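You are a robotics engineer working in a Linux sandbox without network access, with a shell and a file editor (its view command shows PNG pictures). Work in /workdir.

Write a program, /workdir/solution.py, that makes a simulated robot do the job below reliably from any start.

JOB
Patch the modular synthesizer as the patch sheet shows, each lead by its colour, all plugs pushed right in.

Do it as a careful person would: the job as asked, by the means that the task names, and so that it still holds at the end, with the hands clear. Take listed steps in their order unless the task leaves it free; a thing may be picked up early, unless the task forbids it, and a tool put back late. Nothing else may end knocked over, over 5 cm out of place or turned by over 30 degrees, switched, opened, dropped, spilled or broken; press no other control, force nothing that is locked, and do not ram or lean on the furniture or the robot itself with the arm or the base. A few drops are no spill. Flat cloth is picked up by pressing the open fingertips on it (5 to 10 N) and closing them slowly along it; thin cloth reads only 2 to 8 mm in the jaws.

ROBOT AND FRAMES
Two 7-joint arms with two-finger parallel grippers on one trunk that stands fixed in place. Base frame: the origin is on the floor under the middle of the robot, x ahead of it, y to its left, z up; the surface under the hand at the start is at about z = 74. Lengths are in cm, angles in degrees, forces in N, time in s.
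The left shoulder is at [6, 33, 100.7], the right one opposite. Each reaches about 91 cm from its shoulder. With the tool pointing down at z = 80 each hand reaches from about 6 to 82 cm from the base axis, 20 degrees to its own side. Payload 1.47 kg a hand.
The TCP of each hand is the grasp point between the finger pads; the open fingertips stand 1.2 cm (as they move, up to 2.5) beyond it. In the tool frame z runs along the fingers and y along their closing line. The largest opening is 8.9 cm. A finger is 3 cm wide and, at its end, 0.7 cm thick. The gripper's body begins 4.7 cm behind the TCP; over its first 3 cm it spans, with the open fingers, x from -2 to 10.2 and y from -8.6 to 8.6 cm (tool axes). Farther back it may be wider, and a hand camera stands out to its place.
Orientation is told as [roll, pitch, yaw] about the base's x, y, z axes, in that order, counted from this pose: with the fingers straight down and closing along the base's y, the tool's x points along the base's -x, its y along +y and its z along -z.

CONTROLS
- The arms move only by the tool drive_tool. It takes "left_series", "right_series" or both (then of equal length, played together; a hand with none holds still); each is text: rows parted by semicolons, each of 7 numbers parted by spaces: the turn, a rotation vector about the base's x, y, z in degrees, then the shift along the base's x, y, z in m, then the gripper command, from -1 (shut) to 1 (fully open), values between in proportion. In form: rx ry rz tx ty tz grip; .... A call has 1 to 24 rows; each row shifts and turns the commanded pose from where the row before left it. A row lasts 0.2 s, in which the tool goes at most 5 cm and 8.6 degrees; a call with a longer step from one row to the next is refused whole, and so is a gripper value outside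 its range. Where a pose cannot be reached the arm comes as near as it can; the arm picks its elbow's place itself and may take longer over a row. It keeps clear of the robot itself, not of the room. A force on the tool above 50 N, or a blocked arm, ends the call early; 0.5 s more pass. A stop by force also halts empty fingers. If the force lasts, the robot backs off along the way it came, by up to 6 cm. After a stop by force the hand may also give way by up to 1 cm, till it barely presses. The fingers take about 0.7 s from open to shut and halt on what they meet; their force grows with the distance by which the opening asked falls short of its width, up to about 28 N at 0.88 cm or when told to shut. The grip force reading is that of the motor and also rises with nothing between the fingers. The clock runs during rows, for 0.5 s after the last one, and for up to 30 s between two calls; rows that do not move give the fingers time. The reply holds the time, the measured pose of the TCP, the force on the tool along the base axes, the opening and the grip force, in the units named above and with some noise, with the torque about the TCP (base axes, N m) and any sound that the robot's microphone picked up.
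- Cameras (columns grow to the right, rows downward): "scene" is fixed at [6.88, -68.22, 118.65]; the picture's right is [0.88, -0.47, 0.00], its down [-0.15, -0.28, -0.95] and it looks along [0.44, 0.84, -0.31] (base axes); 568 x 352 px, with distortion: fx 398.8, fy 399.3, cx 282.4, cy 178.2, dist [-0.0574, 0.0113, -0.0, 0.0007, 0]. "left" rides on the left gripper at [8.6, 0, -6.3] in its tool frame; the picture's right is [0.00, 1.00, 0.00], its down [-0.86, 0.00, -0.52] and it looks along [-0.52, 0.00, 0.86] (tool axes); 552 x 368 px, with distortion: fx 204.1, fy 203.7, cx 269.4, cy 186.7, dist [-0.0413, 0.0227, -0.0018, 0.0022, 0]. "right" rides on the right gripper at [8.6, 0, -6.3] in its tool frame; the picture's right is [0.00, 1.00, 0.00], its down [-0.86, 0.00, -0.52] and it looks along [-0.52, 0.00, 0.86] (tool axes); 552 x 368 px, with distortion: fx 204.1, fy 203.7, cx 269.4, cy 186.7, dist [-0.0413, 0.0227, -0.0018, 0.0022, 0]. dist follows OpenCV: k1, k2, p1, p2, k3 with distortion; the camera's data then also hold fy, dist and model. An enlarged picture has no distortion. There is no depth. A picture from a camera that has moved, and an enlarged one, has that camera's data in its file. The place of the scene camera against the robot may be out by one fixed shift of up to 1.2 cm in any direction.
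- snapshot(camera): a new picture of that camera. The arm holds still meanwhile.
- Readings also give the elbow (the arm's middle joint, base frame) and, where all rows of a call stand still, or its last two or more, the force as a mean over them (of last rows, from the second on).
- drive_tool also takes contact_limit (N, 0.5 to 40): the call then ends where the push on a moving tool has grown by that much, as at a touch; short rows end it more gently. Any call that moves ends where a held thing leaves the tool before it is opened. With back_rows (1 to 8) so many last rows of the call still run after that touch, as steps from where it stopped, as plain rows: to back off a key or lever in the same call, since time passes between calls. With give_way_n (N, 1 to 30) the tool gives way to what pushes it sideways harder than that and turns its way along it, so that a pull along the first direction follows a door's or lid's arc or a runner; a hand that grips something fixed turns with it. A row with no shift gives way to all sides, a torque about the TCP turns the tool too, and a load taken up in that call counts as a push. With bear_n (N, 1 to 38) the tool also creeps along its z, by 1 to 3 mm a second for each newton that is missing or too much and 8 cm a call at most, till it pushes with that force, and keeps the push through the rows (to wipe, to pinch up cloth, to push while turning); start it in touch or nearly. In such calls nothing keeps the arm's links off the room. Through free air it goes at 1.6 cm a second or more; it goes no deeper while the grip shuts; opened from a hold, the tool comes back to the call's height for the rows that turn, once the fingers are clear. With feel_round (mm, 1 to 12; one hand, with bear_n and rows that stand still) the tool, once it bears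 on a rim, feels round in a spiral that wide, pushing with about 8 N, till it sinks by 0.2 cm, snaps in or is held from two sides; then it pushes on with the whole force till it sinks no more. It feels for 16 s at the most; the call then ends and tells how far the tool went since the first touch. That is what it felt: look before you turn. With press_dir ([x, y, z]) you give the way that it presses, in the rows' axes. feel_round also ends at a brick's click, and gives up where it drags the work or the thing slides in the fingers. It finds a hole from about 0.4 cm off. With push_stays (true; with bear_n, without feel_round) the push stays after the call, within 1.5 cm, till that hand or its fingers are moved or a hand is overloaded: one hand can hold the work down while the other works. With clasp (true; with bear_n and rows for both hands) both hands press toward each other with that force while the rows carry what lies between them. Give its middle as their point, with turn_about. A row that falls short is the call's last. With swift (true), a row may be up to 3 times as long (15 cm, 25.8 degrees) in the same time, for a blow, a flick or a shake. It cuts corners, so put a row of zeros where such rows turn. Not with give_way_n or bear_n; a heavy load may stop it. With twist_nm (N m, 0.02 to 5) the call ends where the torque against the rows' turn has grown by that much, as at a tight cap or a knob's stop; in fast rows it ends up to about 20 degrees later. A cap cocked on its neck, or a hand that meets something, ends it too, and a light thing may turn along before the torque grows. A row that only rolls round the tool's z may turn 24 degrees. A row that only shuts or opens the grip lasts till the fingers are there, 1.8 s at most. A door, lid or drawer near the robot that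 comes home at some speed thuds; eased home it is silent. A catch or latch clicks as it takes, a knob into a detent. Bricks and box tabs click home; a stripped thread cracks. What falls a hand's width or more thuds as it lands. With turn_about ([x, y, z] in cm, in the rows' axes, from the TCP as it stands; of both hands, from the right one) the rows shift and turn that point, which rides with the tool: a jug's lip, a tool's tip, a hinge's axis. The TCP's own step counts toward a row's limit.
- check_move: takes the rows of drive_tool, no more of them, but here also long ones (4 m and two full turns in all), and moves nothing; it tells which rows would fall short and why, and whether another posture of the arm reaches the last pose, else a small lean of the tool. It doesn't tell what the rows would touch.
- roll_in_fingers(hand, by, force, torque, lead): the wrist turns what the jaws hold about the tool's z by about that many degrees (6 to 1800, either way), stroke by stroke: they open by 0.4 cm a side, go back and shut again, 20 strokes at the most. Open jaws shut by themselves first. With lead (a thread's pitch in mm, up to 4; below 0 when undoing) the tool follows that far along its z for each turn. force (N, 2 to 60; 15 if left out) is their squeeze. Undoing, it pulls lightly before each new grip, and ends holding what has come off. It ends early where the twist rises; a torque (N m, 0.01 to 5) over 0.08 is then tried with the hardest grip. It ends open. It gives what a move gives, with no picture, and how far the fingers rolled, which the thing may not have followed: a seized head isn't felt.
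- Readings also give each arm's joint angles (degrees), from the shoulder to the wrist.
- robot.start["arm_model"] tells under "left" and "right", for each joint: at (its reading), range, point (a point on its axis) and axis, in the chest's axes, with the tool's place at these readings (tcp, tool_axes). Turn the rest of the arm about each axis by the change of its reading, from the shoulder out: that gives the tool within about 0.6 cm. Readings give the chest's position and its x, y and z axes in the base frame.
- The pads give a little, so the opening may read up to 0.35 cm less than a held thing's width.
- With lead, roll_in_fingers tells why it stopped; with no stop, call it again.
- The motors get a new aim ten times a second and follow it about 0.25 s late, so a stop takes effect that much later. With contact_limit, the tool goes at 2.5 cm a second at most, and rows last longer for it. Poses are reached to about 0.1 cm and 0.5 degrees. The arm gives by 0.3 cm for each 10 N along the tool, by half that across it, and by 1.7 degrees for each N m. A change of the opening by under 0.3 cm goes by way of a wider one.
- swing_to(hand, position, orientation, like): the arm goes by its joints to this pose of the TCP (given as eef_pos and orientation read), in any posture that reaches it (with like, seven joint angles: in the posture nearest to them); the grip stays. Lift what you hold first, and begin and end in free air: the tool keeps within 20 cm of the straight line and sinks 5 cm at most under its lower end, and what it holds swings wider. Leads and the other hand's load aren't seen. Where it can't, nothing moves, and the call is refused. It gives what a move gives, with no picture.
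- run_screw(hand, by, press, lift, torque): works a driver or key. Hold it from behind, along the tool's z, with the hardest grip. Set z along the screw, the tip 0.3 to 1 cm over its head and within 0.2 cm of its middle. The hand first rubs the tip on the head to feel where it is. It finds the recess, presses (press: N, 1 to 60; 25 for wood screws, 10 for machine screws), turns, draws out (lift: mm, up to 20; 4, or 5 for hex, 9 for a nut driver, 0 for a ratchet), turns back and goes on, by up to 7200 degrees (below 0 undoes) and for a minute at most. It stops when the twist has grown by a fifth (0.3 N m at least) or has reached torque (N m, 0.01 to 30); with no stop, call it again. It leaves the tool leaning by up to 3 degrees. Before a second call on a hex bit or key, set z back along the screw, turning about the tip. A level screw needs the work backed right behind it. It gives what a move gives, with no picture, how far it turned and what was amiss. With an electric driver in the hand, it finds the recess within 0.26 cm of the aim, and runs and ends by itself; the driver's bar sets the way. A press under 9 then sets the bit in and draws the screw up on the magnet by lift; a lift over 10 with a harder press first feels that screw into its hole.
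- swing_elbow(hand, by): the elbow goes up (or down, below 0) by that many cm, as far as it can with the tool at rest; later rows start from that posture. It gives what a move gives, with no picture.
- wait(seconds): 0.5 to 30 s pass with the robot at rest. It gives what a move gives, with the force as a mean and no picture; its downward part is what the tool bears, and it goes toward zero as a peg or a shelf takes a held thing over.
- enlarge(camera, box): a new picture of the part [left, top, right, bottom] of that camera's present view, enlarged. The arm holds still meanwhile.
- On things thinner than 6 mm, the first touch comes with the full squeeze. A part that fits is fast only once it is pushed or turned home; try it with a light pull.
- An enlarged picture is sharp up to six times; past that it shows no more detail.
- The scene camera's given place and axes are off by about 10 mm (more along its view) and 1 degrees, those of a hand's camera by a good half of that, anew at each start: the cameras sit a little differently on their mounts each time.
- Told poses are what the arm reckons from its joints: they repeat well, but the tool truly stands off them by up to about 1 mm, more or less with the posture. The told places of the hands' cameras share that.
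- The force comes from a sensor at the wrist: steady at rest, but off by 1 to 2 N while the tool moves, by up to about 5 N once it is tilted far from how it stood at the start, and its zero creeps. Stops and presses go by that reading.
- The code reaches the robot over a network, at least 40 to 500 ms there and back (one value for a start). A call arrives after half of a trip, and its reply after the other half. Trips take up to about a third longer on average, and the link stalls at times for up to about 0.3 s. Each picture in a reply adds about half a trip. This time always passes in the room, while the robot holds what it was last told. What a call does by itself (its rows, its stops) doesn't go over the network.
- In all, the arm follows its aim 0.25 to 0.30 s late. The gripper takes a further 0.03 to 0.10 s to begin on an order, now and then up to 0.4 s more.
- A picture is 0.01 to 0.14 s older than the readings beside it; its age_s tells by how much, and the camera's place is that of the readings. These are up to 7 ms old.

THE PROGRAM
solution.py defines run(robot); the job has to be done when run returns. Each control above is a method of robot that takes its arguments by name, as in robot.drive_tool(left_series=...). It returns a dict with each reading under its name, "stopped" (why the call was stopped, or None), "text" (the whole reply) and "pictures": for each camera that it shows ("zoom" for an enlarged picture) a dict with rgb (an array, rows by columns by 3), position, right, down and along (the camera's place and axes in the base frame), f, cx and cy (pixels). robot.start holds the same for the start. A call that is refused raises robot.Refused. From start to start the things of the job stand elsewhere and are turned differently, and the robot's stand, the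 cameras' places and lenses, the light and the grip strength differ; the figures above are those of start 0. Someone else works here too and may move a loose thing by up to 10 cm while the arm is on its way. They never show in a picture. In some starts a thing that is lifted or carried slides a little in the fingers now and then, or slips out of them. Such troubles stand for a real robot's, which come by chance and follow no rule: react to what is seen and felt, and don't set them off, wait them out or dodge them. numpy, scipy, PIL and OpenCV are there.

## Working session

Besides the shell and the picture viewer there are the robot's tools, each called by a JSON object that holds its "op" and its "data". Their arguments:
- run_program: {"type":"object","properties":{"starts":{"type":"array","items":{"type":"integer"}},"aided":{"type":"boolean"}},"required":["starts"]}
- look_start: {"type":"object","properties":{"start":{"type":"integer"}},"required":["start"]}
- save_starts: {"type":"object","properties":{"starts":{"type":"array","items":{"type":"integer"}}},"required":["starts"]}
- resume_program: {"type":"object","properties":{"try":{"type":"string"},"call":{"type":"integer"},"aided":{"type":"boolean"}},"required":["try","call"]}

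Start 0 reads:
clock: 0.0
left_eef_pos: [31.84, 22.71, 118.45]
left_orientation: [0.1, 0.0, 0.0]
left_wrist_force: [0.0, 0.0, 0.0]
left_wrist_torque: [0.0, 0.0, 0.0]
left_opening: 8.89
left_finger_force: 0.1
left_joint angles: [68.2, -39.1, -25.0, 109.5, -16.3, 106.3, -136.5]
left_elbow: [2.51, 47.6, 126.39]
right_eef_pos: [38.98, -3.61, 109.53]
right_orientation: [0.0, 0.0, 0.0]
right_wrist_force: [0.0, 0.0, 0.0]
right_wrist_torque: [0.0, 0.0, 0.0]
right_opening: 8.89
right_finger_force: 0.0
right_joint angles: [37.7, -7.0, 3.6, 103.5, 0.5, 83.5, -138.7]
right_elbow: [7.11, -31.7, 130.41]
chest position: [-0.0, -0.01, 100.68]
chest axes: [[1.0, 0.0004, 0.0], [-0.0004, 1.0, 0.0], [0.0, 0.0, 1.0]]
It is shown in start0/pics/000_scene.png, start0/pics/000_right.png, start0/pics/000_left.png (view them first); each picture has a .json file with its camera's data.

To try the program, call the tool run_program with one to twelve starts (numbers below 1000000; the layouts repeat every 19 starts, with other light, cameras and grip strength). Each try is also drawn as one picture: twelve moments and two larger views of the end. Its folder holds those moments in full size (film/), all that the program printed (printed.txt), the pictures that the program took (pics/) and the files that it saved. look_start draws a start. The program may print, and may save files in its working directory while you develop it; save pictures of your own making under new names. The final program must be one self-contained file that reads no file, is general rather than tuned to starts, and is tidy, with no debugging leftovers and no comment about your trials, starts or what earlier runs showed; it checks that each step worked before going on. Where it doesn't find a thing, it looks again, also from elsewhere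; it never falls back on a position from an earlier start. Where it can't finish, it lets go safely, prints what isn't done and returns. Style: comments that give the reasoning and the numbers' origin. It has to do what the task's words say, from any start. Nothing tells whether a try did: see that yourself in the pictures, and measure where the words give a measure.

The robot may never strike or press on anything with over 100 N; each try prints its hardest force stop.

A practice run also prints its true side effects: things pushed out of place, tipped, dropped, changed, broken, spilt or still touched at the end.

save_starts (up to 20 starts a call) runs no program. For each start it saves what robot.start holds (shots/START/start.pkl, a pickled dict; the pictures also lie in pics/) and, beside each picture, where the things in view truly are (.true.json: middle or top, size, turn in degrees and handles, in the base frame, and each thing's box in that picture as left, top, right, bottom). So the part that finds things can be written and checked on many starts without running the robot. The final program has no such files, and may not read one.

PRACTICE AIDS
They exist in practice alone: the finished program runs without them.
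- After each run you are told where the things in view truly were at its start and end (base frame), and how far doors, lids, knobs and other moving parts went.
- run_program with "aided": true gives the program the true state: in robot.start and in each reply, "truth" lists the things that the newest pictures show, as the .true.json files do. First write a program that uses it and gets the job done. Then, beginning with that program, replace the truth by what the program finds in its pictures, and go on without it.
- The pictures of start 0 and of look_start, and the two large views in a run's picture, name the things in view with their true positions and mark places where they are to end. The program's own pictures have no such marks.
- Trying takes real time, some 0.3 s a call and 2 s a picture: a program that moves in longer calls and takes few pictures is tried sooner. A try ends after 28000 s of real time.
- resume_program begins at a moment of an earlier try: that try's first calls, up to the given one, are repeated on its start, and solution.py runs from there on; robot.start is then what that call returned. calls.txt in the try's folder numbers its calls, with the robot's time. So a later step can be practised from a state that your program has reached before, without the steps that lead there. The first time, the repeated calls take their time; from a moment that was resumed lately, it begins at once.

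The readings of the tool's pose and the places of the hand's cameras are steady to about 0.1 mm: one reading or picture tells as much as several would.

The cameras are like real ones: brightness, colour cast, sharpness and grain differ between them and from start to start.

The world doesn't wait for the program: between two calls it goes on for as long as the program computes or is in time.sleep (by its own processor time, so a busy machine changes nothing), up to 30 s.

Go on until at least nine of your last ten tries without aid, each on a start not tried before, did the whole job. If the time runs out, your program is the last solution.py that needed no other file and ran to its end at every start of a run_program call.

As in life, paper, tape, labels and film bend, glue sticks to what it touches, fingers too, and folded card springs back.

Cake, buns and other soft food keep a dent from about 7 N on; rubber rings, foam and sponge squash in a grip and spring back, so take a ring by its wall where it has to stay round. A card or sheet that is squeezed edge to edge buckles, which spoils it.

```bash
cd /workdir; ls -laR . | head -50; cat start0/pics/*.json; nproc; python3 -c "import cv2, numpy, scipy; print(cv2.__version__, numpy.__version__, scipy.__version__)"
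```

```text
.:
total 16
drwxr-xr-x  4 agent agent 4096 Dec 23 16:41 .
drwxr-xr-x 22 root  root  4096 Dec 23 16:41 ..
drwxr-xr-x  2 agent agent 4096 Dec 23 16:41 pics
drwxr-xr-x  3 agent agent 4096 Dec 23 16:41 start0

./pics:
total 8
drwxr-xr-x 2 agent agent 4096 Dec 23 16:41 .
drwxr-xr-x 4 agent agent 4096 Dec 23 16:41 ..

./start0:
total 12
drwxr-xr-x 3 agent agent 4096 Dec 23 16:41 .
drwxr-xr-x 4 agent agent 4096 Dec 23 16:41 ..
drwxr-xr-x 2 agent agent 4096 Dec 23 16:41 pics

./start0/pics:
total 872
drwxr-xr-x 2 agent agent   4096 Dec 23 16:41 .
drwxr-xr-x 3 agent agent   4096 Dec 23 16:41 ..
-rw-r--r-- 1 agent agent    272 Jan  1  1970 000_left.json
-rw-r--r-- 1 agent agent 289381 Jan  1  1970 000_left.png
-rw-r--r-- 1 agent agent    270 Jan  1  1970 000_right.json
-rw-r--r-- 1 agent agent 294942 Jan  1  1970 000_right.png
-rw-r--r-- 1 agent agent    271 Jan  1  1970 000_scene.json
-rw-r--r-- 1 agent agent 279042 Jan  1  1970 000_scene.png
{"position": [23.27, 22.73, 124.85], "right": [0.0016, 1.0, 0.0018], "down": [0.8556, -0.0022, 0.5178], "along": [0.5178, 0.0007, -0.8556], "f": 204.1, "cx": 269.4, "cy": 186.7, "fy": 203.7, "dist": [-0.0413, 0.0227, -0.0018, 0.0022, 0], "model": "radial", "age_s": 0.051}{"position": [30.41, -3.58, 115.82], "right": [-0.0, 1.0, -0.0001], "down": [0.8563, 0.0001, 0.5164], "along": [0.5164, -0.0001, -0.8563], "f": 204.1, "cx": 269.4, "cy": 186.7, "fy": 203.7, "dist": [-0.0413, 0.0227, -0.0018, 0.0022, 0], "model": "radial", "age_s": 0.03}{"position": [6.88, -68.22, 118.65], "right": [0.884, -0.4674, 0.0], "down": [-0.1464, -0.2768, -0.9497], "along": [0.4439, 0.8396, -0.3131], "f": 398.8, "cx": 282.4, "cy": 178.2, "fy": 399.3, "dist": [-0.0574, 0.0113, -0.0, 0.0007, 0], "model": "radial", "age_s": 0.073}2
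4.12.0 2.3.5 1.16.1
```

View /workdir/start0/pics/000_scene.png

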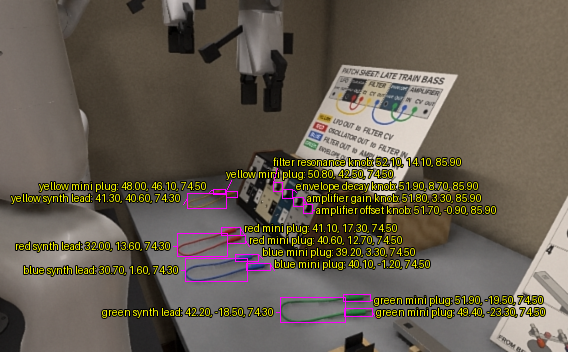

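View /workdir/start0/pics/000_right.png

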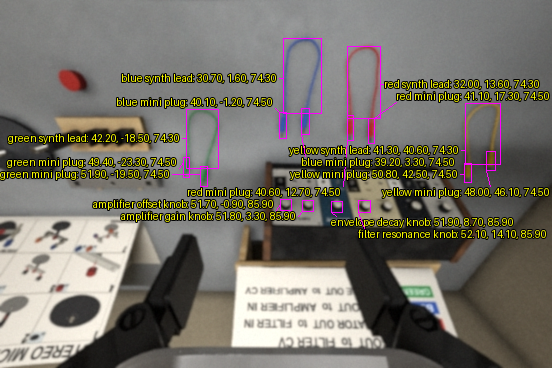

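View /workdir/start0/pics/000_left.png

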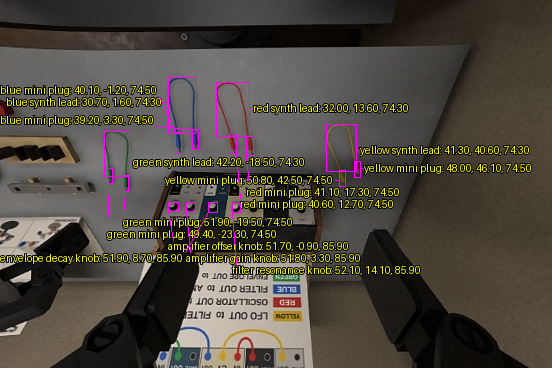

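{"op": "save_starts", "data": {"starts": [0,1,2,3,4,5,6,7,8,9,10,11,12,13,14,15,16,17,18]}}

```text
shots/0: start.pkl, pics/000_scene.true.json, pics/000_right.true.json, pics/000_left.true.json
shots/1: start.pkl, pics/000_scene.true.json, pics/000_right.true.json, pics/000_left.true.json
shots/2: start.pkl, pics/000_scene.true.json, pics/000_right.true.json, pics/000_left.true.json
shots/3: start.pkl, pics/000_scene.true.json, pics/000_right.true.json, pics/000_left.true.json
shots/4: start.pkl, pics/000_scene.true.json, pics/000_right.true.json, pics/000_left.true.json
shots/5: start.pkl, pics/000_scene.true.json, pics/000_right.true.json, pics/000_left.true.json
shots/6: start.pkl, pics/000_scene.true.json, pics/000_right.true.json, pics/000_left.true.json
shots/7: start.pkl, pics/000_scene.true.json, pics/000_right.true.json, pics/000_left.true.json
shots/8: start.pkl, pics/000_scene.true.json, pics/000_right.true.json, pics/000_left.true.json
shots/9: start.pkl, pics/000_scene.true.json, pics/000_right.true.json, pics/000_left.true.json
shots/10: start.pkl, pics/000_scene.true.json, pics/000_right.true.json, pics/000_left.true.json
shots/11: start.pkl, pics/000_scene.true.json, pics/000_right.true.json, pics/000_left.true.json
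shots/12: start.pkl, pics/000_scene.true.json, pics/000_right.true.json, pics/000_left.true.json
shots/13: start.pkl, pics/000_scene.true.json, pics/000_right.true.json, pics/000_left.true.json
shots/14: start.pkl, pics/000_scene.true.json, pics/000_right.true.json, pics/000_left.true.json
shots/15: start.pkl, pics/000_scene.true.json, pics/000_right.true.json, pics/000_left.true.json
shots/16: start.pkl, pics/000_scene.true.json, pics/000_right.true.json, pics/000_left.true.json
shots/17: start.pkl, pics/000_scene.true.json, pics/000_right.true.json, pics/000_left.true.json
shots/18: start.pkl, pics/000_scene.true.json, pics/000_right.true.json, pics/000_left.true.json
```

```bash
cd /workdir; ls shots/0 shots/0/pics; cat shots/0/pics/000_scene.true.json; echo; python3 -c "
import pickle
d=pickle.load(open('shots/0/start.pkl','rb'))
for k,v in d.items():
    if k=='pictures':
        for c,p in v.items():
            print(c,{a:(b.shape if hasattr(b,'shape') and b.ndim==3 else b) for a,b in p.items()})
    else: print(k,':',v)
"
```

```text
shots/0:
pics
start.pkl

shots/0/pics:
000_left.json
000_left.png
000_left.true.json
000_right.json
000_right.png
000_right.true.json
000_scene.json
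000_scene.png
000_scene.true.json
{"time_s": 0.0, "things": [{"name": "yellow synth lead", "centre": [41.3, 40.6, 74.3], "corners": [[36.2, 40.6, 74.2], [38.0, 36.8, 74.2], [48.7, 41.6, 74.5], [45.8, 45.1, 74.5]], "top_z": 74.5, "box": [187, 193, 226, 208]}, {"name": "yellow mini plug", "centre": [48.0, 46.1, 74.5], "size": [1.1, 1.0, 5.2], "yaw": -66.0, "tilt": 90, "foot_top_z": [74.0, 75.0], "box": [213, 189, 225, 194]}, {"name": "yellow mini plug", "centre": [50.8, 42.5, 74.5], "size": [1.1, 1.0, 5.2], "yaw": -66.0, "tilt": 90, "foot_top_z": [74.0, 75.0], "box": [226, 191, 237, 197]}, {"name": "red synth lead", "centre": [32.0, 13.6, 74.3], "corners": [[26.8, 14.3, 74.2], [27.5, 10.6, 74.2], [38.2, 12.3, 74.5], [38.7, 16.9, 74.5]], "top_z": 74.5, "box": [177, 233, 227, 256]}, {"name": "red mini plug", "centre": [41.1, 17.3, 74.5], "size": [1.1, 1.0, 5.2], "yaw": -81.0, "tilt": 90, "foot_top_z": [74.0, 75.0], "box": [221, 227, 240, 235]}, {"name": "red mini plug", "centre": [40.6, 12.7, 74.5], "size": [1.1, 1.0, 5.2], "yaw": -81.0, "tilt": 90, "foot_top_z": [74.0, 75.0], "box": [227, 235, 245, 243]}, {"name": "blue synth lead", "centre": [30.7, 1.6, 74.3], "corners": [[25.9, 0.3, 74.2], [37.7, -1.0, 74.5], [36.8, 3.4, 74.5], [26.5, 4.4, 74.2]], "top_z": 74.5, "box": [185, 258, 247, 281]}, {"name": "blue mini plug", "centre": [39.2, 3.3, 74.5], "size": [1.1, 1.0, 5.2], "yaw": -94.0, "tilt": 90, "foot_top_z": [74.0, 75.0], "box": [235, 254, 258, 261]}, {"name": "blue mini plug", "centre": [40.1, -1.2, 74.5], "size": [1.1, 1.0, 5.2], "yaw": -94.0, "tilt": 90, "foot_top_z": [74.0, 75.0], "box": [246, 263, 270, 270]}, {"name": "green synth lead", "centre": [42.2, -18.5, 74.3], "corners": [[37.2, -18.9, 74.2], [47.1, -22.6, 74.5], [49.6, -18.8, 74.5], [38.6, -15.0, 74.2]], "top_z":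 74.5, "box": [280, 297, 345, 322]}, {"name": "green mini plug", "centre": [51.9, -19.5, 74.5], "size": [1.1, 1.0, 5.2], "yaw": -109.0, "tilt": 90, "foot_top_z": [74.0, 75.0], "box": [343, 294, 370, 301]}, {"name": "green mini plug", "centre": [49.4, -23.3, 74.5], "size": [1.1, 1.0, 5.2], "yaw": -108.0, "tilt": 90, "foot_top_z": [74.0, 75.0], "box": [344, 308, 372, 316]}, {"name": "amplifier offset knob", "centre": [51.7, -0.9, 85.9], "handles": [[51.5, -0.9, 85.9]], "moves": "turns", "axis": [0.91, -0.03, -0.41], "pivot": [52.3, -1.0, 85.6], "now": 25.0, "shut_open": [-140.0, 140.0], "box": [303, 204, 312, 213]}, {"name": "amplifier gain knob", "centre": [51.8, 3.3, 85.9], "handles": [[51.7, 3.3, 85.9]], "moves": "turns", "axis": [0.91, -0.03, -0.41], "pivot": [52.4, 3.2, 85.6], "now": -40.0, "shut_open": [-140.0, 140.0], "box": [293, 197, 303, 206]}, {"name": "envelope decay knob", "centre": [51.9, 8.7, 85.9], "handles": [[51.8, 8.7, 85.9]], "moves": "turns", "axis": [0.91, -0.03, -0.41], "pivot": [52.6, 8.6, 85.6], "now": 70.0, "shut_open": [-140.0, 140.0], "box": [282, 189, 292, 198]}, {"name": "filter resonance knob", "centre": [52.1, 14.1, 85.9], "handles": [[52.0, 14.1, 85.9]], "moves": "turns", "axis": [0.91, -0.03, -0.41], "pivot": [52.8, 14.0, 85.6], "now": 25.0, "shut_open": [-140.0, 140.0], "box": [273, 182, 282, 191]}]}
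stopped : None
text : clock: 0.0
left_eef_pos: [31.84, 22.71, 118.45]
left_orientation: [0.1, 0.0, 0.0]
left_wrist_force: [0.0, 0.0, 0.0]
left_wrist_torque: [0.0, 0.0, 0.0]
left_opening: 8.89
left_finger_force: 0.1
left_joint angles: [68.2, -39.1, -25.0, 109.5, -16.3, 106.3, -136.5]
left_elbow: [2.51, 47.6, 126.39]
right_eef_pos: [38.98, -3.61, 109.53]
right_orientation: [0.0, 0.0, 0.0]
right_wrist_force: [0.0, 0.0, 0.0]
right_wrist_torque: [0.0, 0.0, 0.0]
right_opening: 8.89
right_finger_force: 0.0
right_joint angles: [37.7, -7.0, 3.6, 103.5, 0.5, 83.5, -138.7]
right_elbow: [7.11, -31.7, 130.41]
chest position: [-0.0, -0.01, 100.68]
chest axes: [[1.0, 0.0004, 0.0], [-0.0004, 1.0, 0.0], [0.0, 0.0, 1.0]]
clock : 0.0
left_eef_pos : [31.84, 22.71, 118.45]
left_orientation : [0.1, 0.0, 0.0]
left_wrist_force : [0.0, 0.0, 0.0]
left_wrist_torque : [0.0, 0.0, 0.0]
left_opening : 8.89
left_finger_force : 0.1
left_joint angles : [68.2, -39.1, -25.0, 109.5, -16.3, 106.3, -136.5]
left_elbow : [2.51, 47.6, 126.39]
right_eef_pos : [38.98, -3.61, 109.53]
right_orientation : [0.0, 0.0, 0.0]
right_wrist_force : [0.0, 0.0, 0.0]
right_wrist_torque : [0.0, 0.0, 0.0]
right_opening : 8.89
right_finger_force : 0.0
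right_joint angles : [37.7, -7.0, 3.6, 103.5, 0.5, 83.5, -138.7]
right_elbow : [7.11, -31.7, 130.41]
chest position : [-0.0, -0.01, 100.68]
chest axes : [[1.0, 0.0004, 0.0], [-0.0004, 1.0, 0.0], [0.0, 0.0, 1.0]]
scene {'position': array([  6.88, -68.22, 118.65]), 'right': array([ 0.884 , -0.4674,  0.    ]), 'down': array([-0.1464, -0.2768, -0.9497]), 'along': array([ 0.4439,  0.8396, -0.3131]), 'f': 398.8, 'cx': 282.4, 'cy': 178.2, 'fy': 399.3, 'dist': array([-0.0574,  0.0113, -0.    ,  0.0007,  0.    ]), 'model': 'radial', 'age_s': 0.073, 'rgb': (352, 568, 3)}
right {'position': array([ 30.41,  -3.58, 115.82]), 'right': array([-0.e+00,  1.e+00, -1.e-04]), 'down': array([8.563e-01, 1.000e-04, 5.164e-01]), 'along': array([ 5.164e-01, -1.000e-04, -8.563e-01]), 'f': 204.1, 'cx': 269.4, 'cy': 186.7, 'fy': 203.7, 'dist': array([-0.0413,  0.0227, -0.0018,  0.0022,  0.    ]), 'model': 'radial', 'age_s': 0.03, 'rgb': (368, 552, 3)}
left {'position': array([ 23.27,  22.73, 124.85]), 'right': array([0.0016, 1.    , 0.0018]), 'down': array([ 0.8556, -0.0022,  0.5178]), 'along': array([ 5.178e-01,  7.000e-04, -8.556e-01]), 'f': 204.1, 'cx': 269.4, 'cy': 186.7, 'fy': 203.7, 'dist': array([-0.0413,  0.0227, -0.0018,  0.0022,  0.    ]), 'model': 'radial', 'age_s': 0.051, 'rgb': (368, 552, 3)}
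arm_model : {'left': {'at': [68.16, -39.15, -25.03, 109.54, -16.28, 106.31, -136.48], 'range': [[-175.0, 175.0], [-116.0, 118.0], [-175.0, 175.0], [-3.0, 181.0], [-175.0, 175.0], [-95.0, 178.0], [-175.0, 175.0]], 'point': [[6.0, 33.0, 0.0], [6.0, 33.0, 0.0], [-0.88, 50.17, 22.72], [2.55, 47.57, 25.73], [26.34, 27.88, 42.45], [26.34, 27.88, 42.45], [31.85, 22.67, 32.74]], 'axis': [[0.0, 0.0, -1.0], [0.9282, 0.372, 0.0], [0.2348, -0.586, -0.7755], [0.719, 0.6416, -0.2671], [-0.695, 0.6624, -0.2797], [0.6895, 0.7243, 0.0021], [-0.0007, -0.0023, 1.0]], 'slides': [False, False, False, False, False, False, False], 'tcp': [31.86, 22.7, 17.76], 'tool_axes': [[-1.0, 0.0012, -0.0007], [0.0012, 1.0, 0.0023], [0.0007, 0.0023, -1.0]]}, 'right': {'at': [37.74, -6.97, 3.63, 103.51, 0.46, 83.46, -138.73], 'range': [[-175.0, 175.0], [-116.0, 118.0], [-175.0, 175.0], [-3.0, 181.0], [-175.0, 175.0], [-95.0, 178.0], [-175.0, 175.0]], 'point': [[6.0, -33.0, 0.0], [6.0, -33.0, 0.0], [3.19, -35.18, 29.08], [7.1, -31.73, 29.72], [33.29, -8.65, 33.51], [33.29, -8.65, 33.51], [38.99, -3.63, 23.81]], 'axis': [[0.0, 0.0, 1.0], [-0.6121, 0.7908, 0.0], [-0.0959, -0.0743, 0.9926], [-0.6606, 0.7507, -0.0077], [0.7464, 0.6556, -0.1141], [-0.6599, 0.7513, 0.0004], [-0.0004, 0.0001, -1.0]], 'slides': [False, False, False, False, False, False, False], 'tcp': [38.99, -3.63, 8.83], 'tool_axes': [[-1.0, -0.0004, 0.0004], [-0.0004, 1.0, 0.0001], [-0.0004, 0.0001, -1.0]]}}
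```

```bash
cd /workdir; mkdir -p tmp; python3 -c "
import pickle, numpy as np
from PIL import Image
for cam in ['scene','left','right']:
  for part,rng in enumerate([range(0,9),range(9,19)]):
    ims=[pickle.load(open(f'shots/{i}/start.pkl','rb'))['pictures'][cam]['rgb'] for i in rng]
    W=Image.new('RGB',(3*570,4*370 if part else 3*370))
    for k,im in enumerate(ims):
        W.paste(Image.fromarray(im),((k%3)*570,(k//3)*370))
    W.save(f'tmp/all_{cam}_{part}.png')
"
```

```text
(no output)
```

View /workdir/tmp/all_scene_0.png

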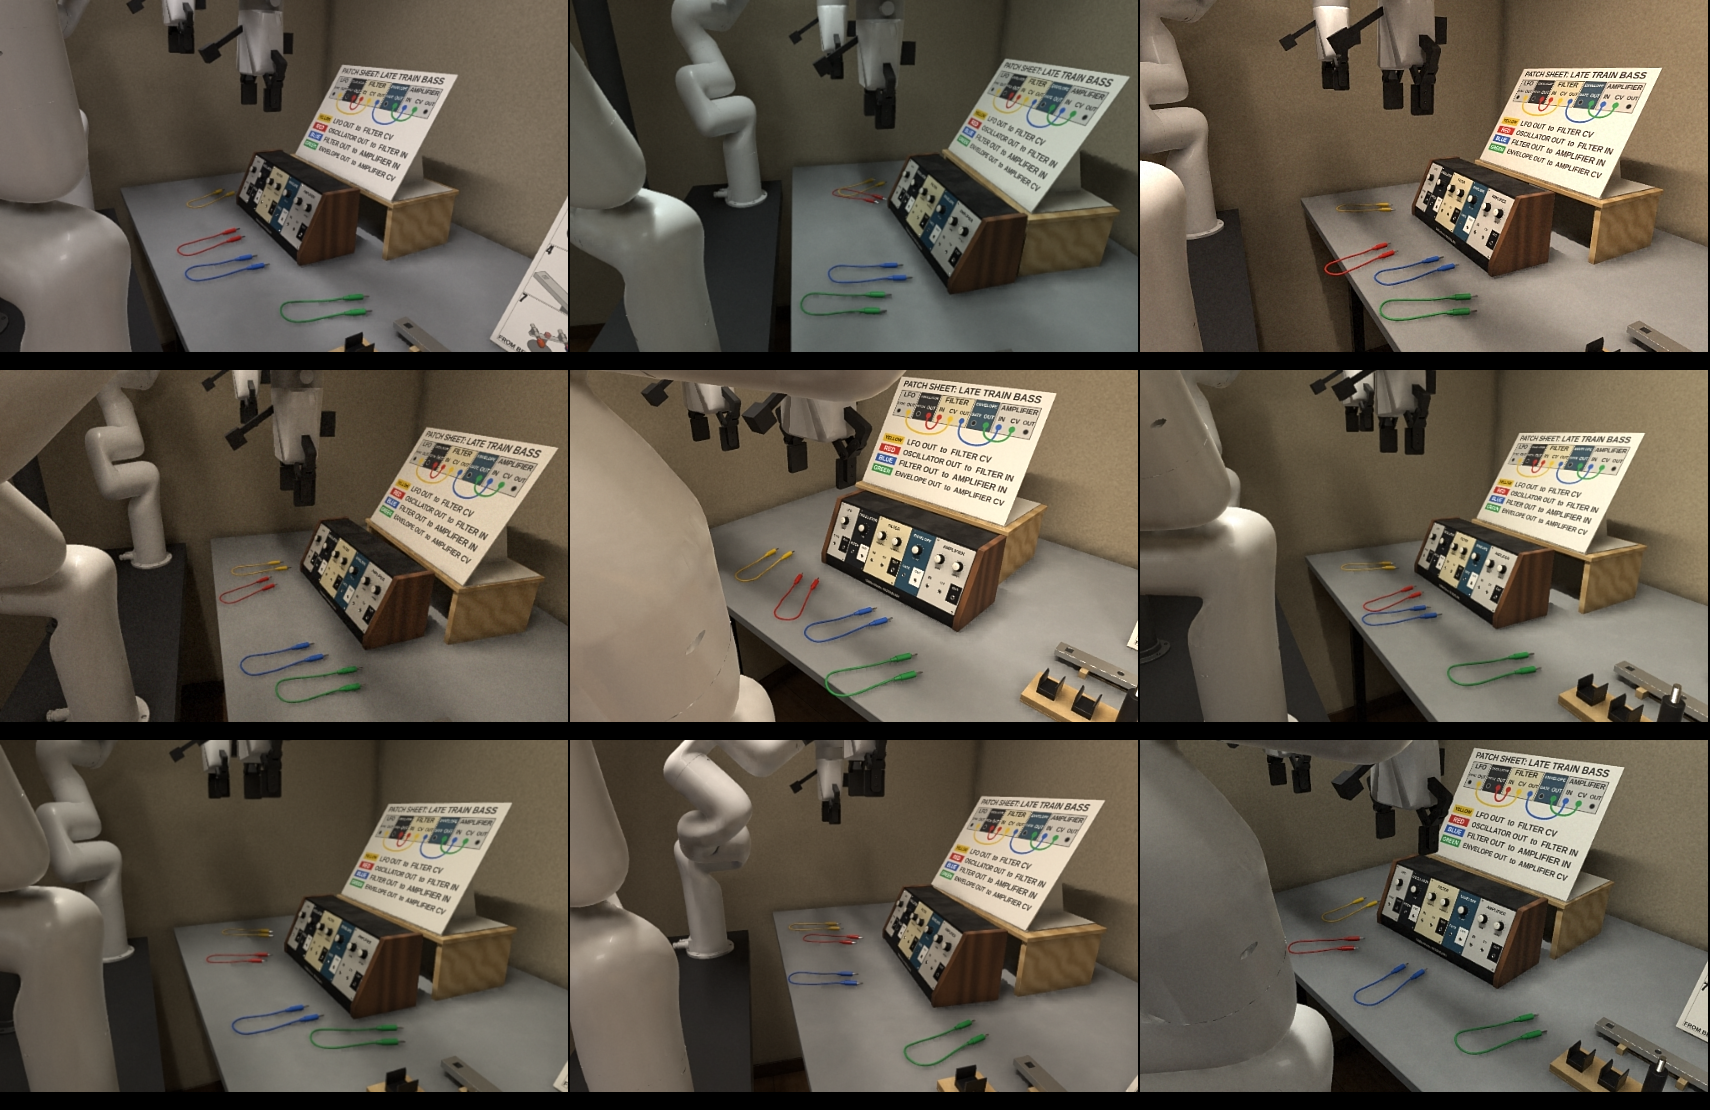

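View /workdir/tmp/all_scene_1.png

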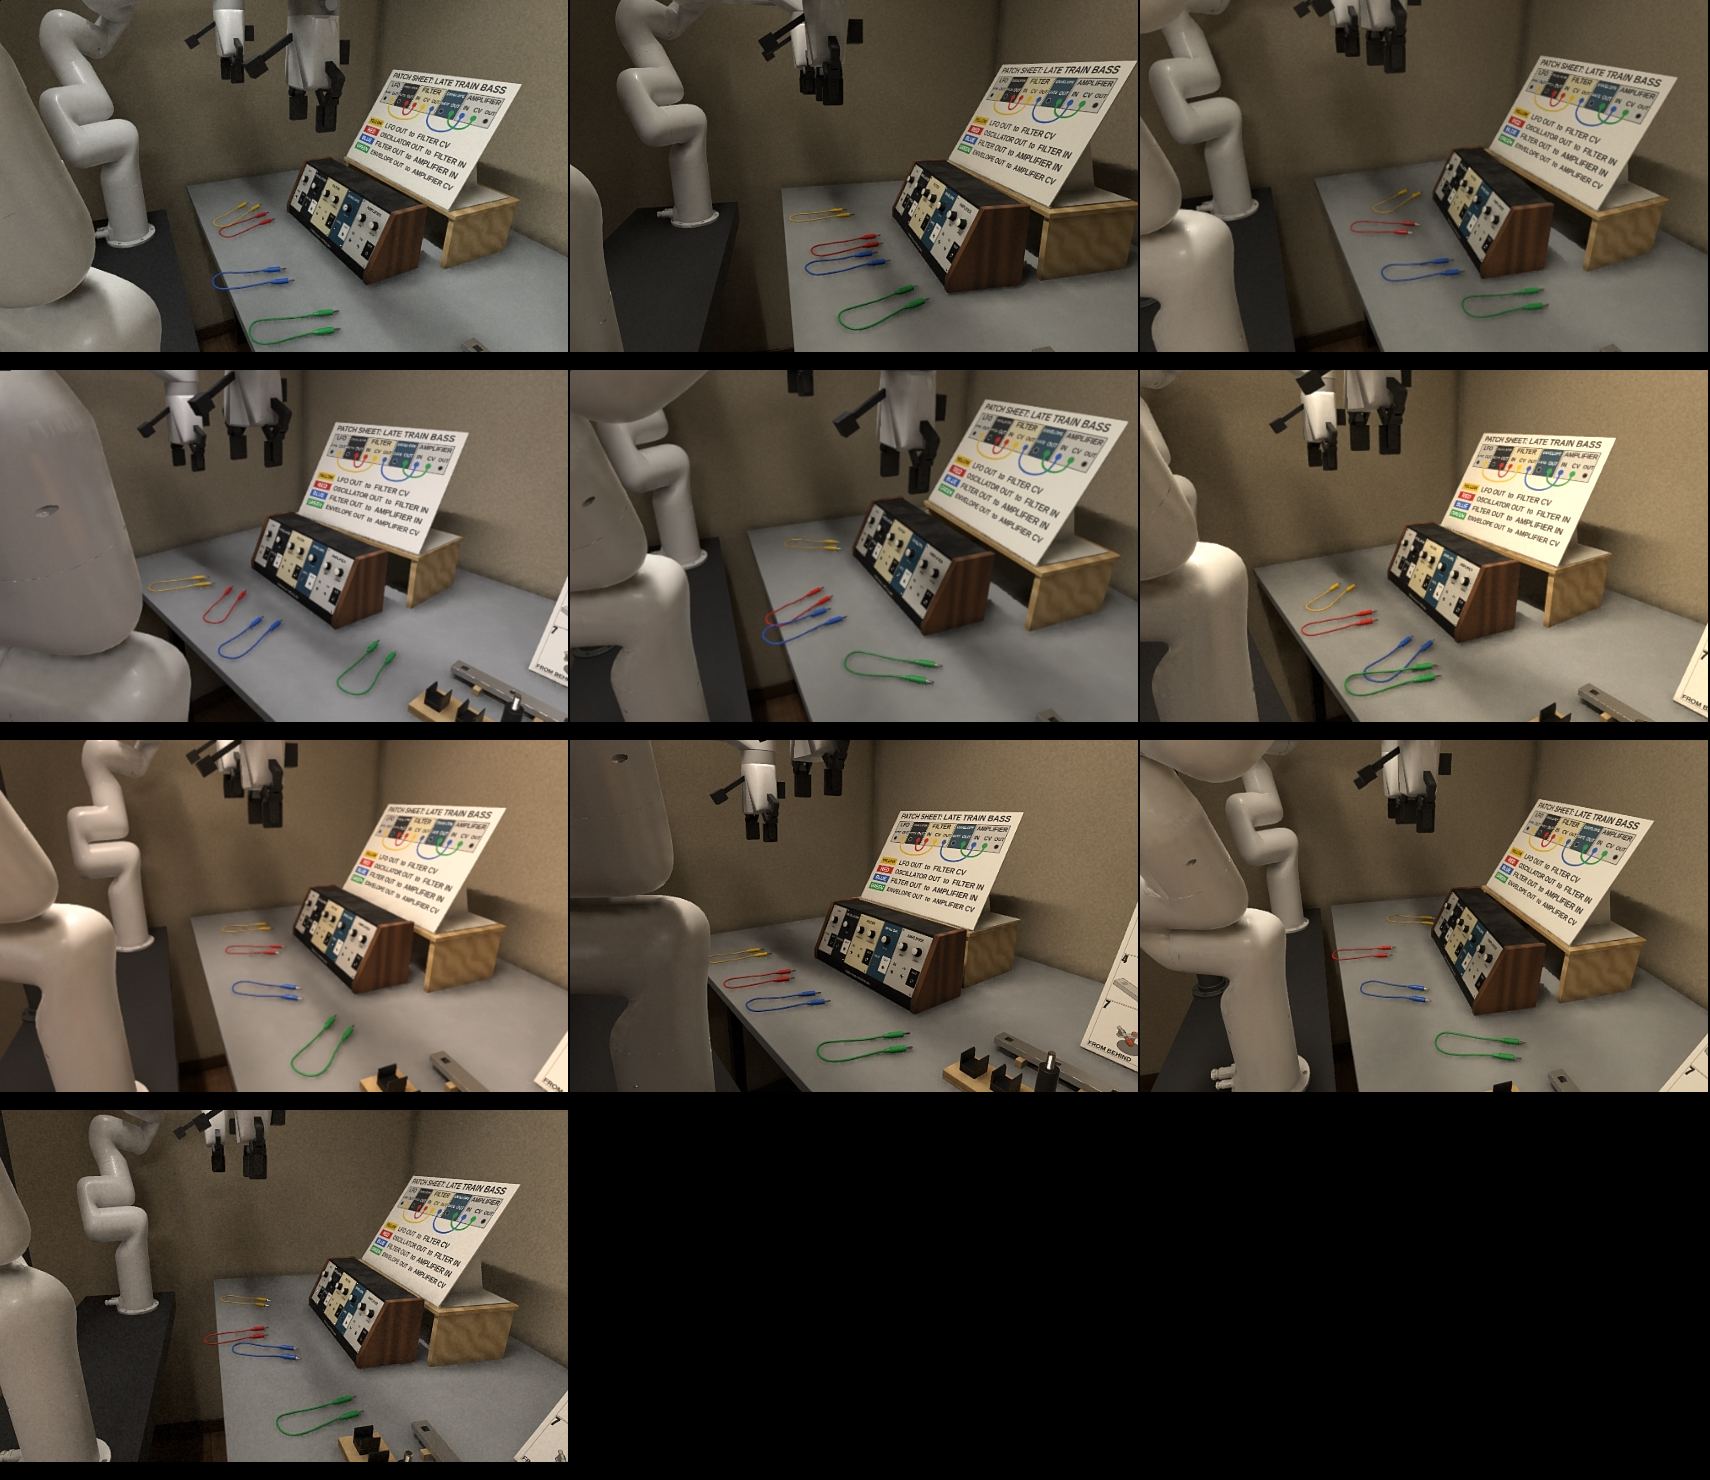

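View /workdir/tmp/all_left_0.png

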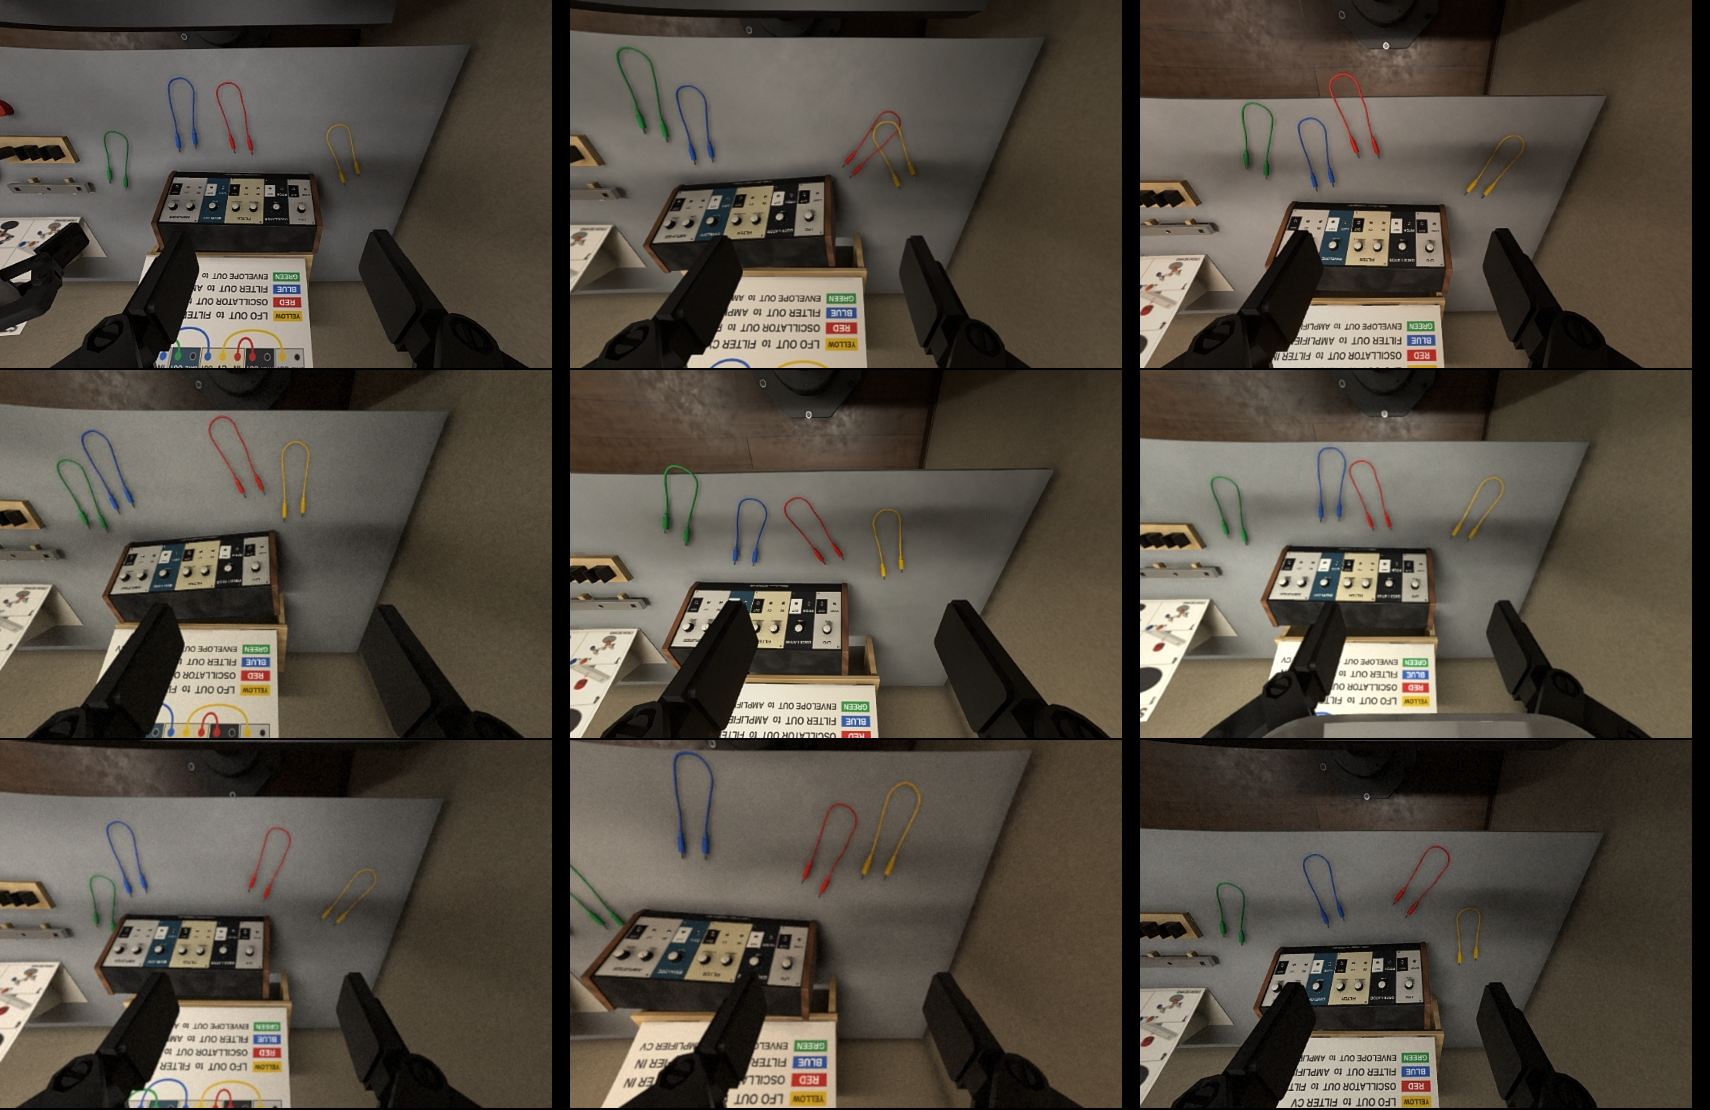

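```bash
cd /workdir; cat > tmp/truth.py <<'E'
import json,numpy as np,pickle
def things(i):
    out={}
    for cam in ['scene','left','right']:
        for t in json.load(open(f'shots/{i}/pics/000_{cam}.true.json'))['things']:
            key=(t['name'],tuple(t.get('centre',t.get('top',[]))))
            out[key]=t
    return list(out.values())
if __name__=='__main__':
    names=set()
    for i in range(19):
        T=things(i)
        names|={t['name'] for t in T}
        k=[t for t in T if t['name']=='amplifier offset knob'][0]
        d=pickle.load(open(f'shots/{i}/start.pkl','rb'))
        print(i,'knob',k['pivot'],'yaw',round(np.degrees(np.arctan2(k['axis'][1],k['axis'][0]))),'L',d['left_eef_pos'],'R',d['right_eef_pos'],d['chest position'])
        print('   ',' | '.join(f"{t['name'][0]} {t['centre'][0]:.0f},{t['centre'][1]:.0f},{t['yaw']+90:.0f}" for t in sorted(T,key=lambda t:t['name']) if 'mini plug' in t['name']))
    print(names)
    for t in things(4):
        if 'plug' not in t['name'] and 'lead' not in t['name']: print({k:v for k,v in t.items() if k in('name','centre','size','yaw','pivot','top')})
E
python3 tmp/truth.py
```

```text
0 knob [52.3, -1.0, 85.6] yaw -2 L [31.84, 22.71, 118.45] R [38.98, -3.61, 109.53] [-0.0, -0.01, 100.68]
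    b 39,3,-4 | b 40,-1,-4 | g 52,-20,-19 | g 49,-23,-18 | r 41,17,9 | r 41,13,9 | y 48,46,24 | y 51,42,24
1 knob [54.4, -14.9, 85.6] yaw 4 L [33.34, 20.59, 112.58] R [37.33, -11.95, 108.6] [0.02, 0.01, 100.69]
    b 42,-8,-7 | b 42,-13,-7 | g 37,-17,-10 | g 35,-21,-10 | r 46,26,-38 | r 44,24,-36 | y 46,40,28 | y 49,36,29
2 knob [63.5, -16.7, 85.6] yaw -2 L [38.11, 9.04, 110.79] R [39.79, -23.65, 108.72] [-0.01, 0.0, 100.72]
    b 52,-9,0 | b 54,-13,0 | g 50,-24,-22 | g 48,-28,-21 | r 45,2,13 | r 45,-2,13 | y 56,29,-28 | y 56,25,-28
3 knob [57.8, -19.6, 85.6] yaw 6 L [36.59, 13.93, 117.31] R [38.81, -25.1, 109.01] [-0.01, -0.0, 100.72]
    b 42,-20,7 | b 44,-24,7 | g 49,-29,1 | g 48,-33,1 | r 39,12,25 | r 40,7,25 | y 44,22,1 | y 46,17,1
4 knob [65.0, -19.8, 85.6] yaw -1 L [36.5, 14.34, 109.4] R [37.22, -12.15, 109.09] [0.02, 0.0, 100.7]
    b 54,-6,-21 | b 53,-11,-21 | g 48,-21,-27 | g 45,-24,-27 | r 52,13,29 | r 53,9,29 | y 56,28,12 | y 58,24,12
5 knob [58.6, -18.5, 85.6] yaw -1 L [37.63, 10.93, 115.12] R [33.89, -19.65, 111.27] [-0.02, 0.0, 100.68]
    b 45,-6,-12 | b 45,-11,-12 | g 52,-33,-13 | g 50,-37,-13 | r 48,6,14 | r 48,1,14 | y 51,27,-25 | y 50,23,-25
6 knob [56.0, -17.6, 85.6] yaw -1 L [35.46, 16.65, 116.95] R [36.11, -15.15, 115.98] [0.0, 0.02, 100.71]
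    b 43,-14,0 | b 44,-18,0 | g 56,-27,-18 | g 54,-31,-18 | r 46,17,-22 | r 43,13,-22 | y 53,37,-33 | y 52,33,-33
7 knob [56.7, -6.6, 85.6] yaw -4 L [41.19, 33.96, 108.64] R [38.66, -6.23, 116.08] [0.0, -0.01, 100.7]
    b 39,8,-19 | b 39,4,-18 | g 55,-17,14 | g 55,-22,14 | r 47,31,-26 | r 44,27,-26 | y 43,44,-17 | y 43,39,-17
8 knob [62.2, -11.3, 85.6] yaw 3 L [34.56, 18.38, 112.53] R [37.07, -12.66, 108.8] [-0.0, -0.02, 100.69]
    b 48,3,8 | b 50,-1,8 | g 56,-25,-21 | g 53,-28,-21 | r 47,20,-34 | r 44,17,-34 | y 60,38,7 | y 62,33,7
9 knob [56.0, -4.9, 85.6] yaw 3 L [35.44, 29.78, 114.51] R [38.24, -8.56, 110.97] [-0.0, 0.01, 100.7]
    b 36,4,-15 | b 36,-1,-15 | g 40,-13,-12 | g 38,-17,-12 | r 43,30,15 | r 43,26,15 | y 39,39,32 | y 43,36,32
10 knob [61.9, -12.5, 85.6] yaw -3 L [37.81, 26.62, 108.82] R [38.37, -8.13, 108.78] [-0.0, -0.0, 100.7]
    b 47,2,6 | b 49,-2,6 | g 51,-14,19 | g 51,-18,19 | r 50,11,8 | r 50,6,8 | y 46,30,2 | y 47,26,2
11 knob [59.1, -16.4, 85.6] yaw -9 L [36.57, 14.04, 117.68] R [36.15, -14.93, 118.04] [0.0, 0.01, 100.7]
    b 50,-11,-13 | b 50,-16,-13 | g 62,-27,-13 | g 60,-31,-13 | r 49,7,-29 | r 46,4,-29 | y 54,26,29 | y 57,23,29Traceback (most recent call last):
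  File "/workdir/tmp/truth.py", line 14, in <module>
    k=[t for t in T if t['name']=='amplifier offset knob'][0]
      ~~~~~~~~~~~~~~~~~~~~~~~~~~~~~~~~~~~~~~~~~~~~~~~~~~~~^^^
IndexError: list index out of range
```

```bash
cd /workdir; cat > solution.py <<'E'
import numpy as np
def run(robot):
    r=robot.enlarge(camera='scene',box=[235,60,470,270])
    print(r['text'])
    print({k:v for k,v in r['pictures']['zoom'].items() if k!='rgb'}, r['pictures']['zoom']['rgb'].shape)
    r=robot.enlarge(camera='scene',box=[235,150,345,270])
    print({k:v for k,v in r['pictures']['zoom'].items() if k!='rgb'}, r['pictures']['zoom']['rgb'].shape)
    r=robot.enlarge(camera='right',box=[260,100,400,200])
    print({k:v for k,v in r['pictures']['zoom'].items() if k!='rgb'}, r['pictures']['zoom']['rgb'].shape)
    r=robot.drive_tool(right_series='0 0 0 -0.03 0 0 1;0 0 0 -0.03 0 0 1')
    print(r['text'], r.keys(), r['pictures'].keys())
    r=robot.check_move(right_series='0 -60 0 -0.05 0 -0.15 1')
    print(r)
    print(robot.start.get('truth'))
    print([a for a in dir(robot) if not a.startswith('_')])
E
```

```text
(no output)
```

{"op": "run_program", "data": {"starts": [0], "aided": true}}

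```text
start 0: the program ran to its end; ended at 1 s after 5 calls; force stops 0; side effects: none; picture: runs/002_start0/film.png
truly, at the start (base frame, cm): yellow synth lead middle [41.3, 40.6, 74.3]; yellow mini plug middle [48.0, 46.1, 74.5], turned -66.0 degrees; yellow mini plug middle [50.8, 42.5, 74.5], turned -66.0 degrees; red synth lead middle [32.0, 13.6, 74.3]; red mini plug middle [41.1, 17.3, 74.5], turned -81.0 degrees; red mini plug middle [40.6, 12.7, 74.5], turned -81.0 degrees; blue synth lead middle [30.7, 1.6, 74.3]; blue mini plug middle [39.2, 3.3, 74.5], turned -94.0 degrees; blue mini plug middle [40.1, -1.2, 74.5], turned -94.0 degrees; green synth lead middle [42.2, -18.5, 74.3]; green mini plug middle [51.9, -19.5, 74.5], turned -109.0 degrees; green mini plug middle [49.4, -23.3, 74.5], turned -108.0 degrees; amplifier offset knob middle [51.7, -0.9, 85.9], turned to 25.0 degrees (shut -140.0, open 140.0); amplifier gain knob middle [51.8, 3.3, 85.9], turned to -40.0 degrees (shut -140.0, open 140.0); envelope decay knob middle [51.9, 8.7, 85.9], turned to 70.0 degrees (shut -140.0, open 140.0); filter resonance knob middle [52.1, 14.1, 85.9], turned to 25.0 degrees (shut -140.0, open 140.0)
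truly, at the end (base frame, cm): yellow synth lead middle [41.3, 40.6, 74.3]; yellow mini plug middle [48.0, 46.1, 74.5], turned -66.0 degrees; yellow mini plug middle [50.8, 42.5, 74.5], turned -66.0 degrees; red synth lead middle [32.0, 13.6, 74.3]; red mini plug middle [41.1, 17.3, 74.5], turned -81.0 degrees; red mini plug middle [40.6, 12.7, 74.5], turned -81.0 degrees; blue synth lead middle [30.7, 1.6, 74.3]; blue mini plug middle [39.2, 3.3, 74.5], turned -94.0 degrees; blue mini plug middle [40.1, -1.2, 74.5], turned -94.0 degrees; green synth lead middle [42.2, -18.5, 74.3]; green mini plug middle [51.9, -19.5, 74.5], turned -109.0 degrees; green mini plug middle [49.4, -23.3, 74.5], turned -108.0 degrees; amplifier offset knob middle [51.7, -0.9, 85.9], turned to 25.0 degrees (shut -140.0, open 140.0); amplifier gain knob middle [51.8, 3.3, 85.9], turned to -40.0 degrees (shut -140.0, open 140.0); envelope decay knob middle [51.9, 8.7, 85.9], turned to 70.0 degrees (shut -140.0, open 140.0); filter resonance knob middle [52.1, 14.1, 85.9], turned to 25.0 degrees (shut -140.0, open 140.0)
truly, parts that move: amplifier offset knob turns from -140 (shut) to 140 (open) degrees: 25 at the start, 25 to 25 on the way, 25 at the end; amplifier gain knob turns from -140 (shut) to 140 (open) degrees: -40 at the start, -40 to -40 on the way, -40 at the end; envelope decay knob turns from -140 (shut) to 140 (open) degrees: 70 at the start, 70 to 70 on the way, 70 at the end; filter resonance knob turns from -140 (shut) to 140 (open) degrees: 25 at the start, 25 to 25 on the way, 25 at the end
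z': 74.5}, {'name': 'yellow mini plug', 'centre': [48.0, 46.1, 74.5], 'size': [1.1, 1.0, 5.2], 'yaw': -66.0, 'tilt': 90, 'foot_top_z': [74.0, 75.0]}, {'name': 'yellow mini plug', 'centre': [50.8, 42.5, 74.5], 'size': [1.1, 1.0, 5.2], 'yaw': -66.0, 'tilt': 90, 'foot_top_z': [74.0, 75.0]}, {'name': 'red synth lead', 'centre': [32.0, 13.6, 74.3], 'corners': [[26.8, 14.3, 74.2], [27.5, 10.6, 74.2], [38.2, 12.3, 74.5], [38.7, 16.9, 74.5]], 'top_z': 74.5}, {'name': 'red mini plug', 'centre': [41.1, 17.3, 74.5], 'size': [1.1, 1.0, 5.2], 'yaw': -81.0, 'tilt': 90, 'foot_top_z': [74.0, 75.0]}, {'name': 'red mini plug', 'centre': [40.6, 12.7, 74.5], 'size': [1.1, 1.0, 5.2], 'yaw': -81.0, 'tilt': 90, 'foot_top_z': [74.0, 75.0]}, {'name': 'blue synth lead', 'centre': [30.7, 1.6, 74.3], 'corners': [[25.9, 0.3, 74.2], [37.7, -1.0, 74.5], [36.8, 3.4, 74.5], [26.5, 4.4, 74.2]], 'top_z': 74.5}, {'name': 'blue mini plug', 'centre': [39.2, 3.3, 74.5], 'size': [1.1, 1.0, 5.2], 'yaw': -94.0, 'tilt': 90, 'foot_top_z': [74.0, 75.0]}, {'name': 'blue mini plug', 'centre': [40.1, -1.2, 74.5], 'size': [1.1, 1.0, 5.2], 'yaw': -94.0, 'tilt': 90, 'foot_top_z': [74.0, 75.0]}, {'name': 'green synth lead', 'centre': [42.2, -18.5, 74.3], 'corners': [[37.2, -18.9, 74.2], [47.1, -22.6, 74.5], [49.6, -18.8, 74.5], [38.6, -15.0, 74.2]], 'top_z': 74.5}, {'name': 'green mini plug', 'centre': [51.9, -19.5, 74.5], 'size': [1.1, 1.0, 5.2], 'yaw': -109.0, 'tilt': 90, 'foot_top_z': [74.0, 75.0]}, {'name': 'green mini plug', 'centre': [49.4, -23.3, 74.5], 'size': [1.1, 1.0, 5.2], 'yaw': -108.0, 'tilt': 90, 'foot_top_z': [74.0, 75.0]}, {'name': 'amplifier offset knob', 'centre': [51.7, -0.9, 85.9], 'handles': [[51.5, -0.9, 85.9]], 'moves': 'turns', 'axis': [0.91, -0.03, -0.41], 'pivot': [52.3, -1.0, 85.6], 'now': 25.0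, 'shut_open': [-140.0, 140.0]}, {'name': 'amplifier gain knob', 'centre': [51.8, 3.3, 85.9], 'handles': [[51.7, 3.3, 85.9]], 'moves': 'turns', 'axis': [0.91, -0.03, -0.41], 'pivot': [52.4, 3.2, 85.6], 'now': -40.0, 'shut_open': [-140.0, 140.0]}, {'name': 'envelope decay knob', 'centre': [51.9, 8.7, 85.9], 'handles': [[51.8, 8.7, 85.9]], 'moves': 'turns', 'axis': [0.91, -0.03, -0.41], 'pivot': [52.6, 8.6, 85.6], 'now': 70.0, 'shut_open': [-140.0, 140.0]}, {'name': 'filter resonance knob', 'centre': [52.1, 14.1, 85.9], 'handles': [[52.0, 14.1, 85.9]], 'moves': 'turns', 'axis': [0.91, -0.03, -0.41], 'pivot': [52.8, 14.0, 85.6], 'now': 25.0, 'shut_open': [-140.0, 140.0]}]
['Refused', 'start']
```

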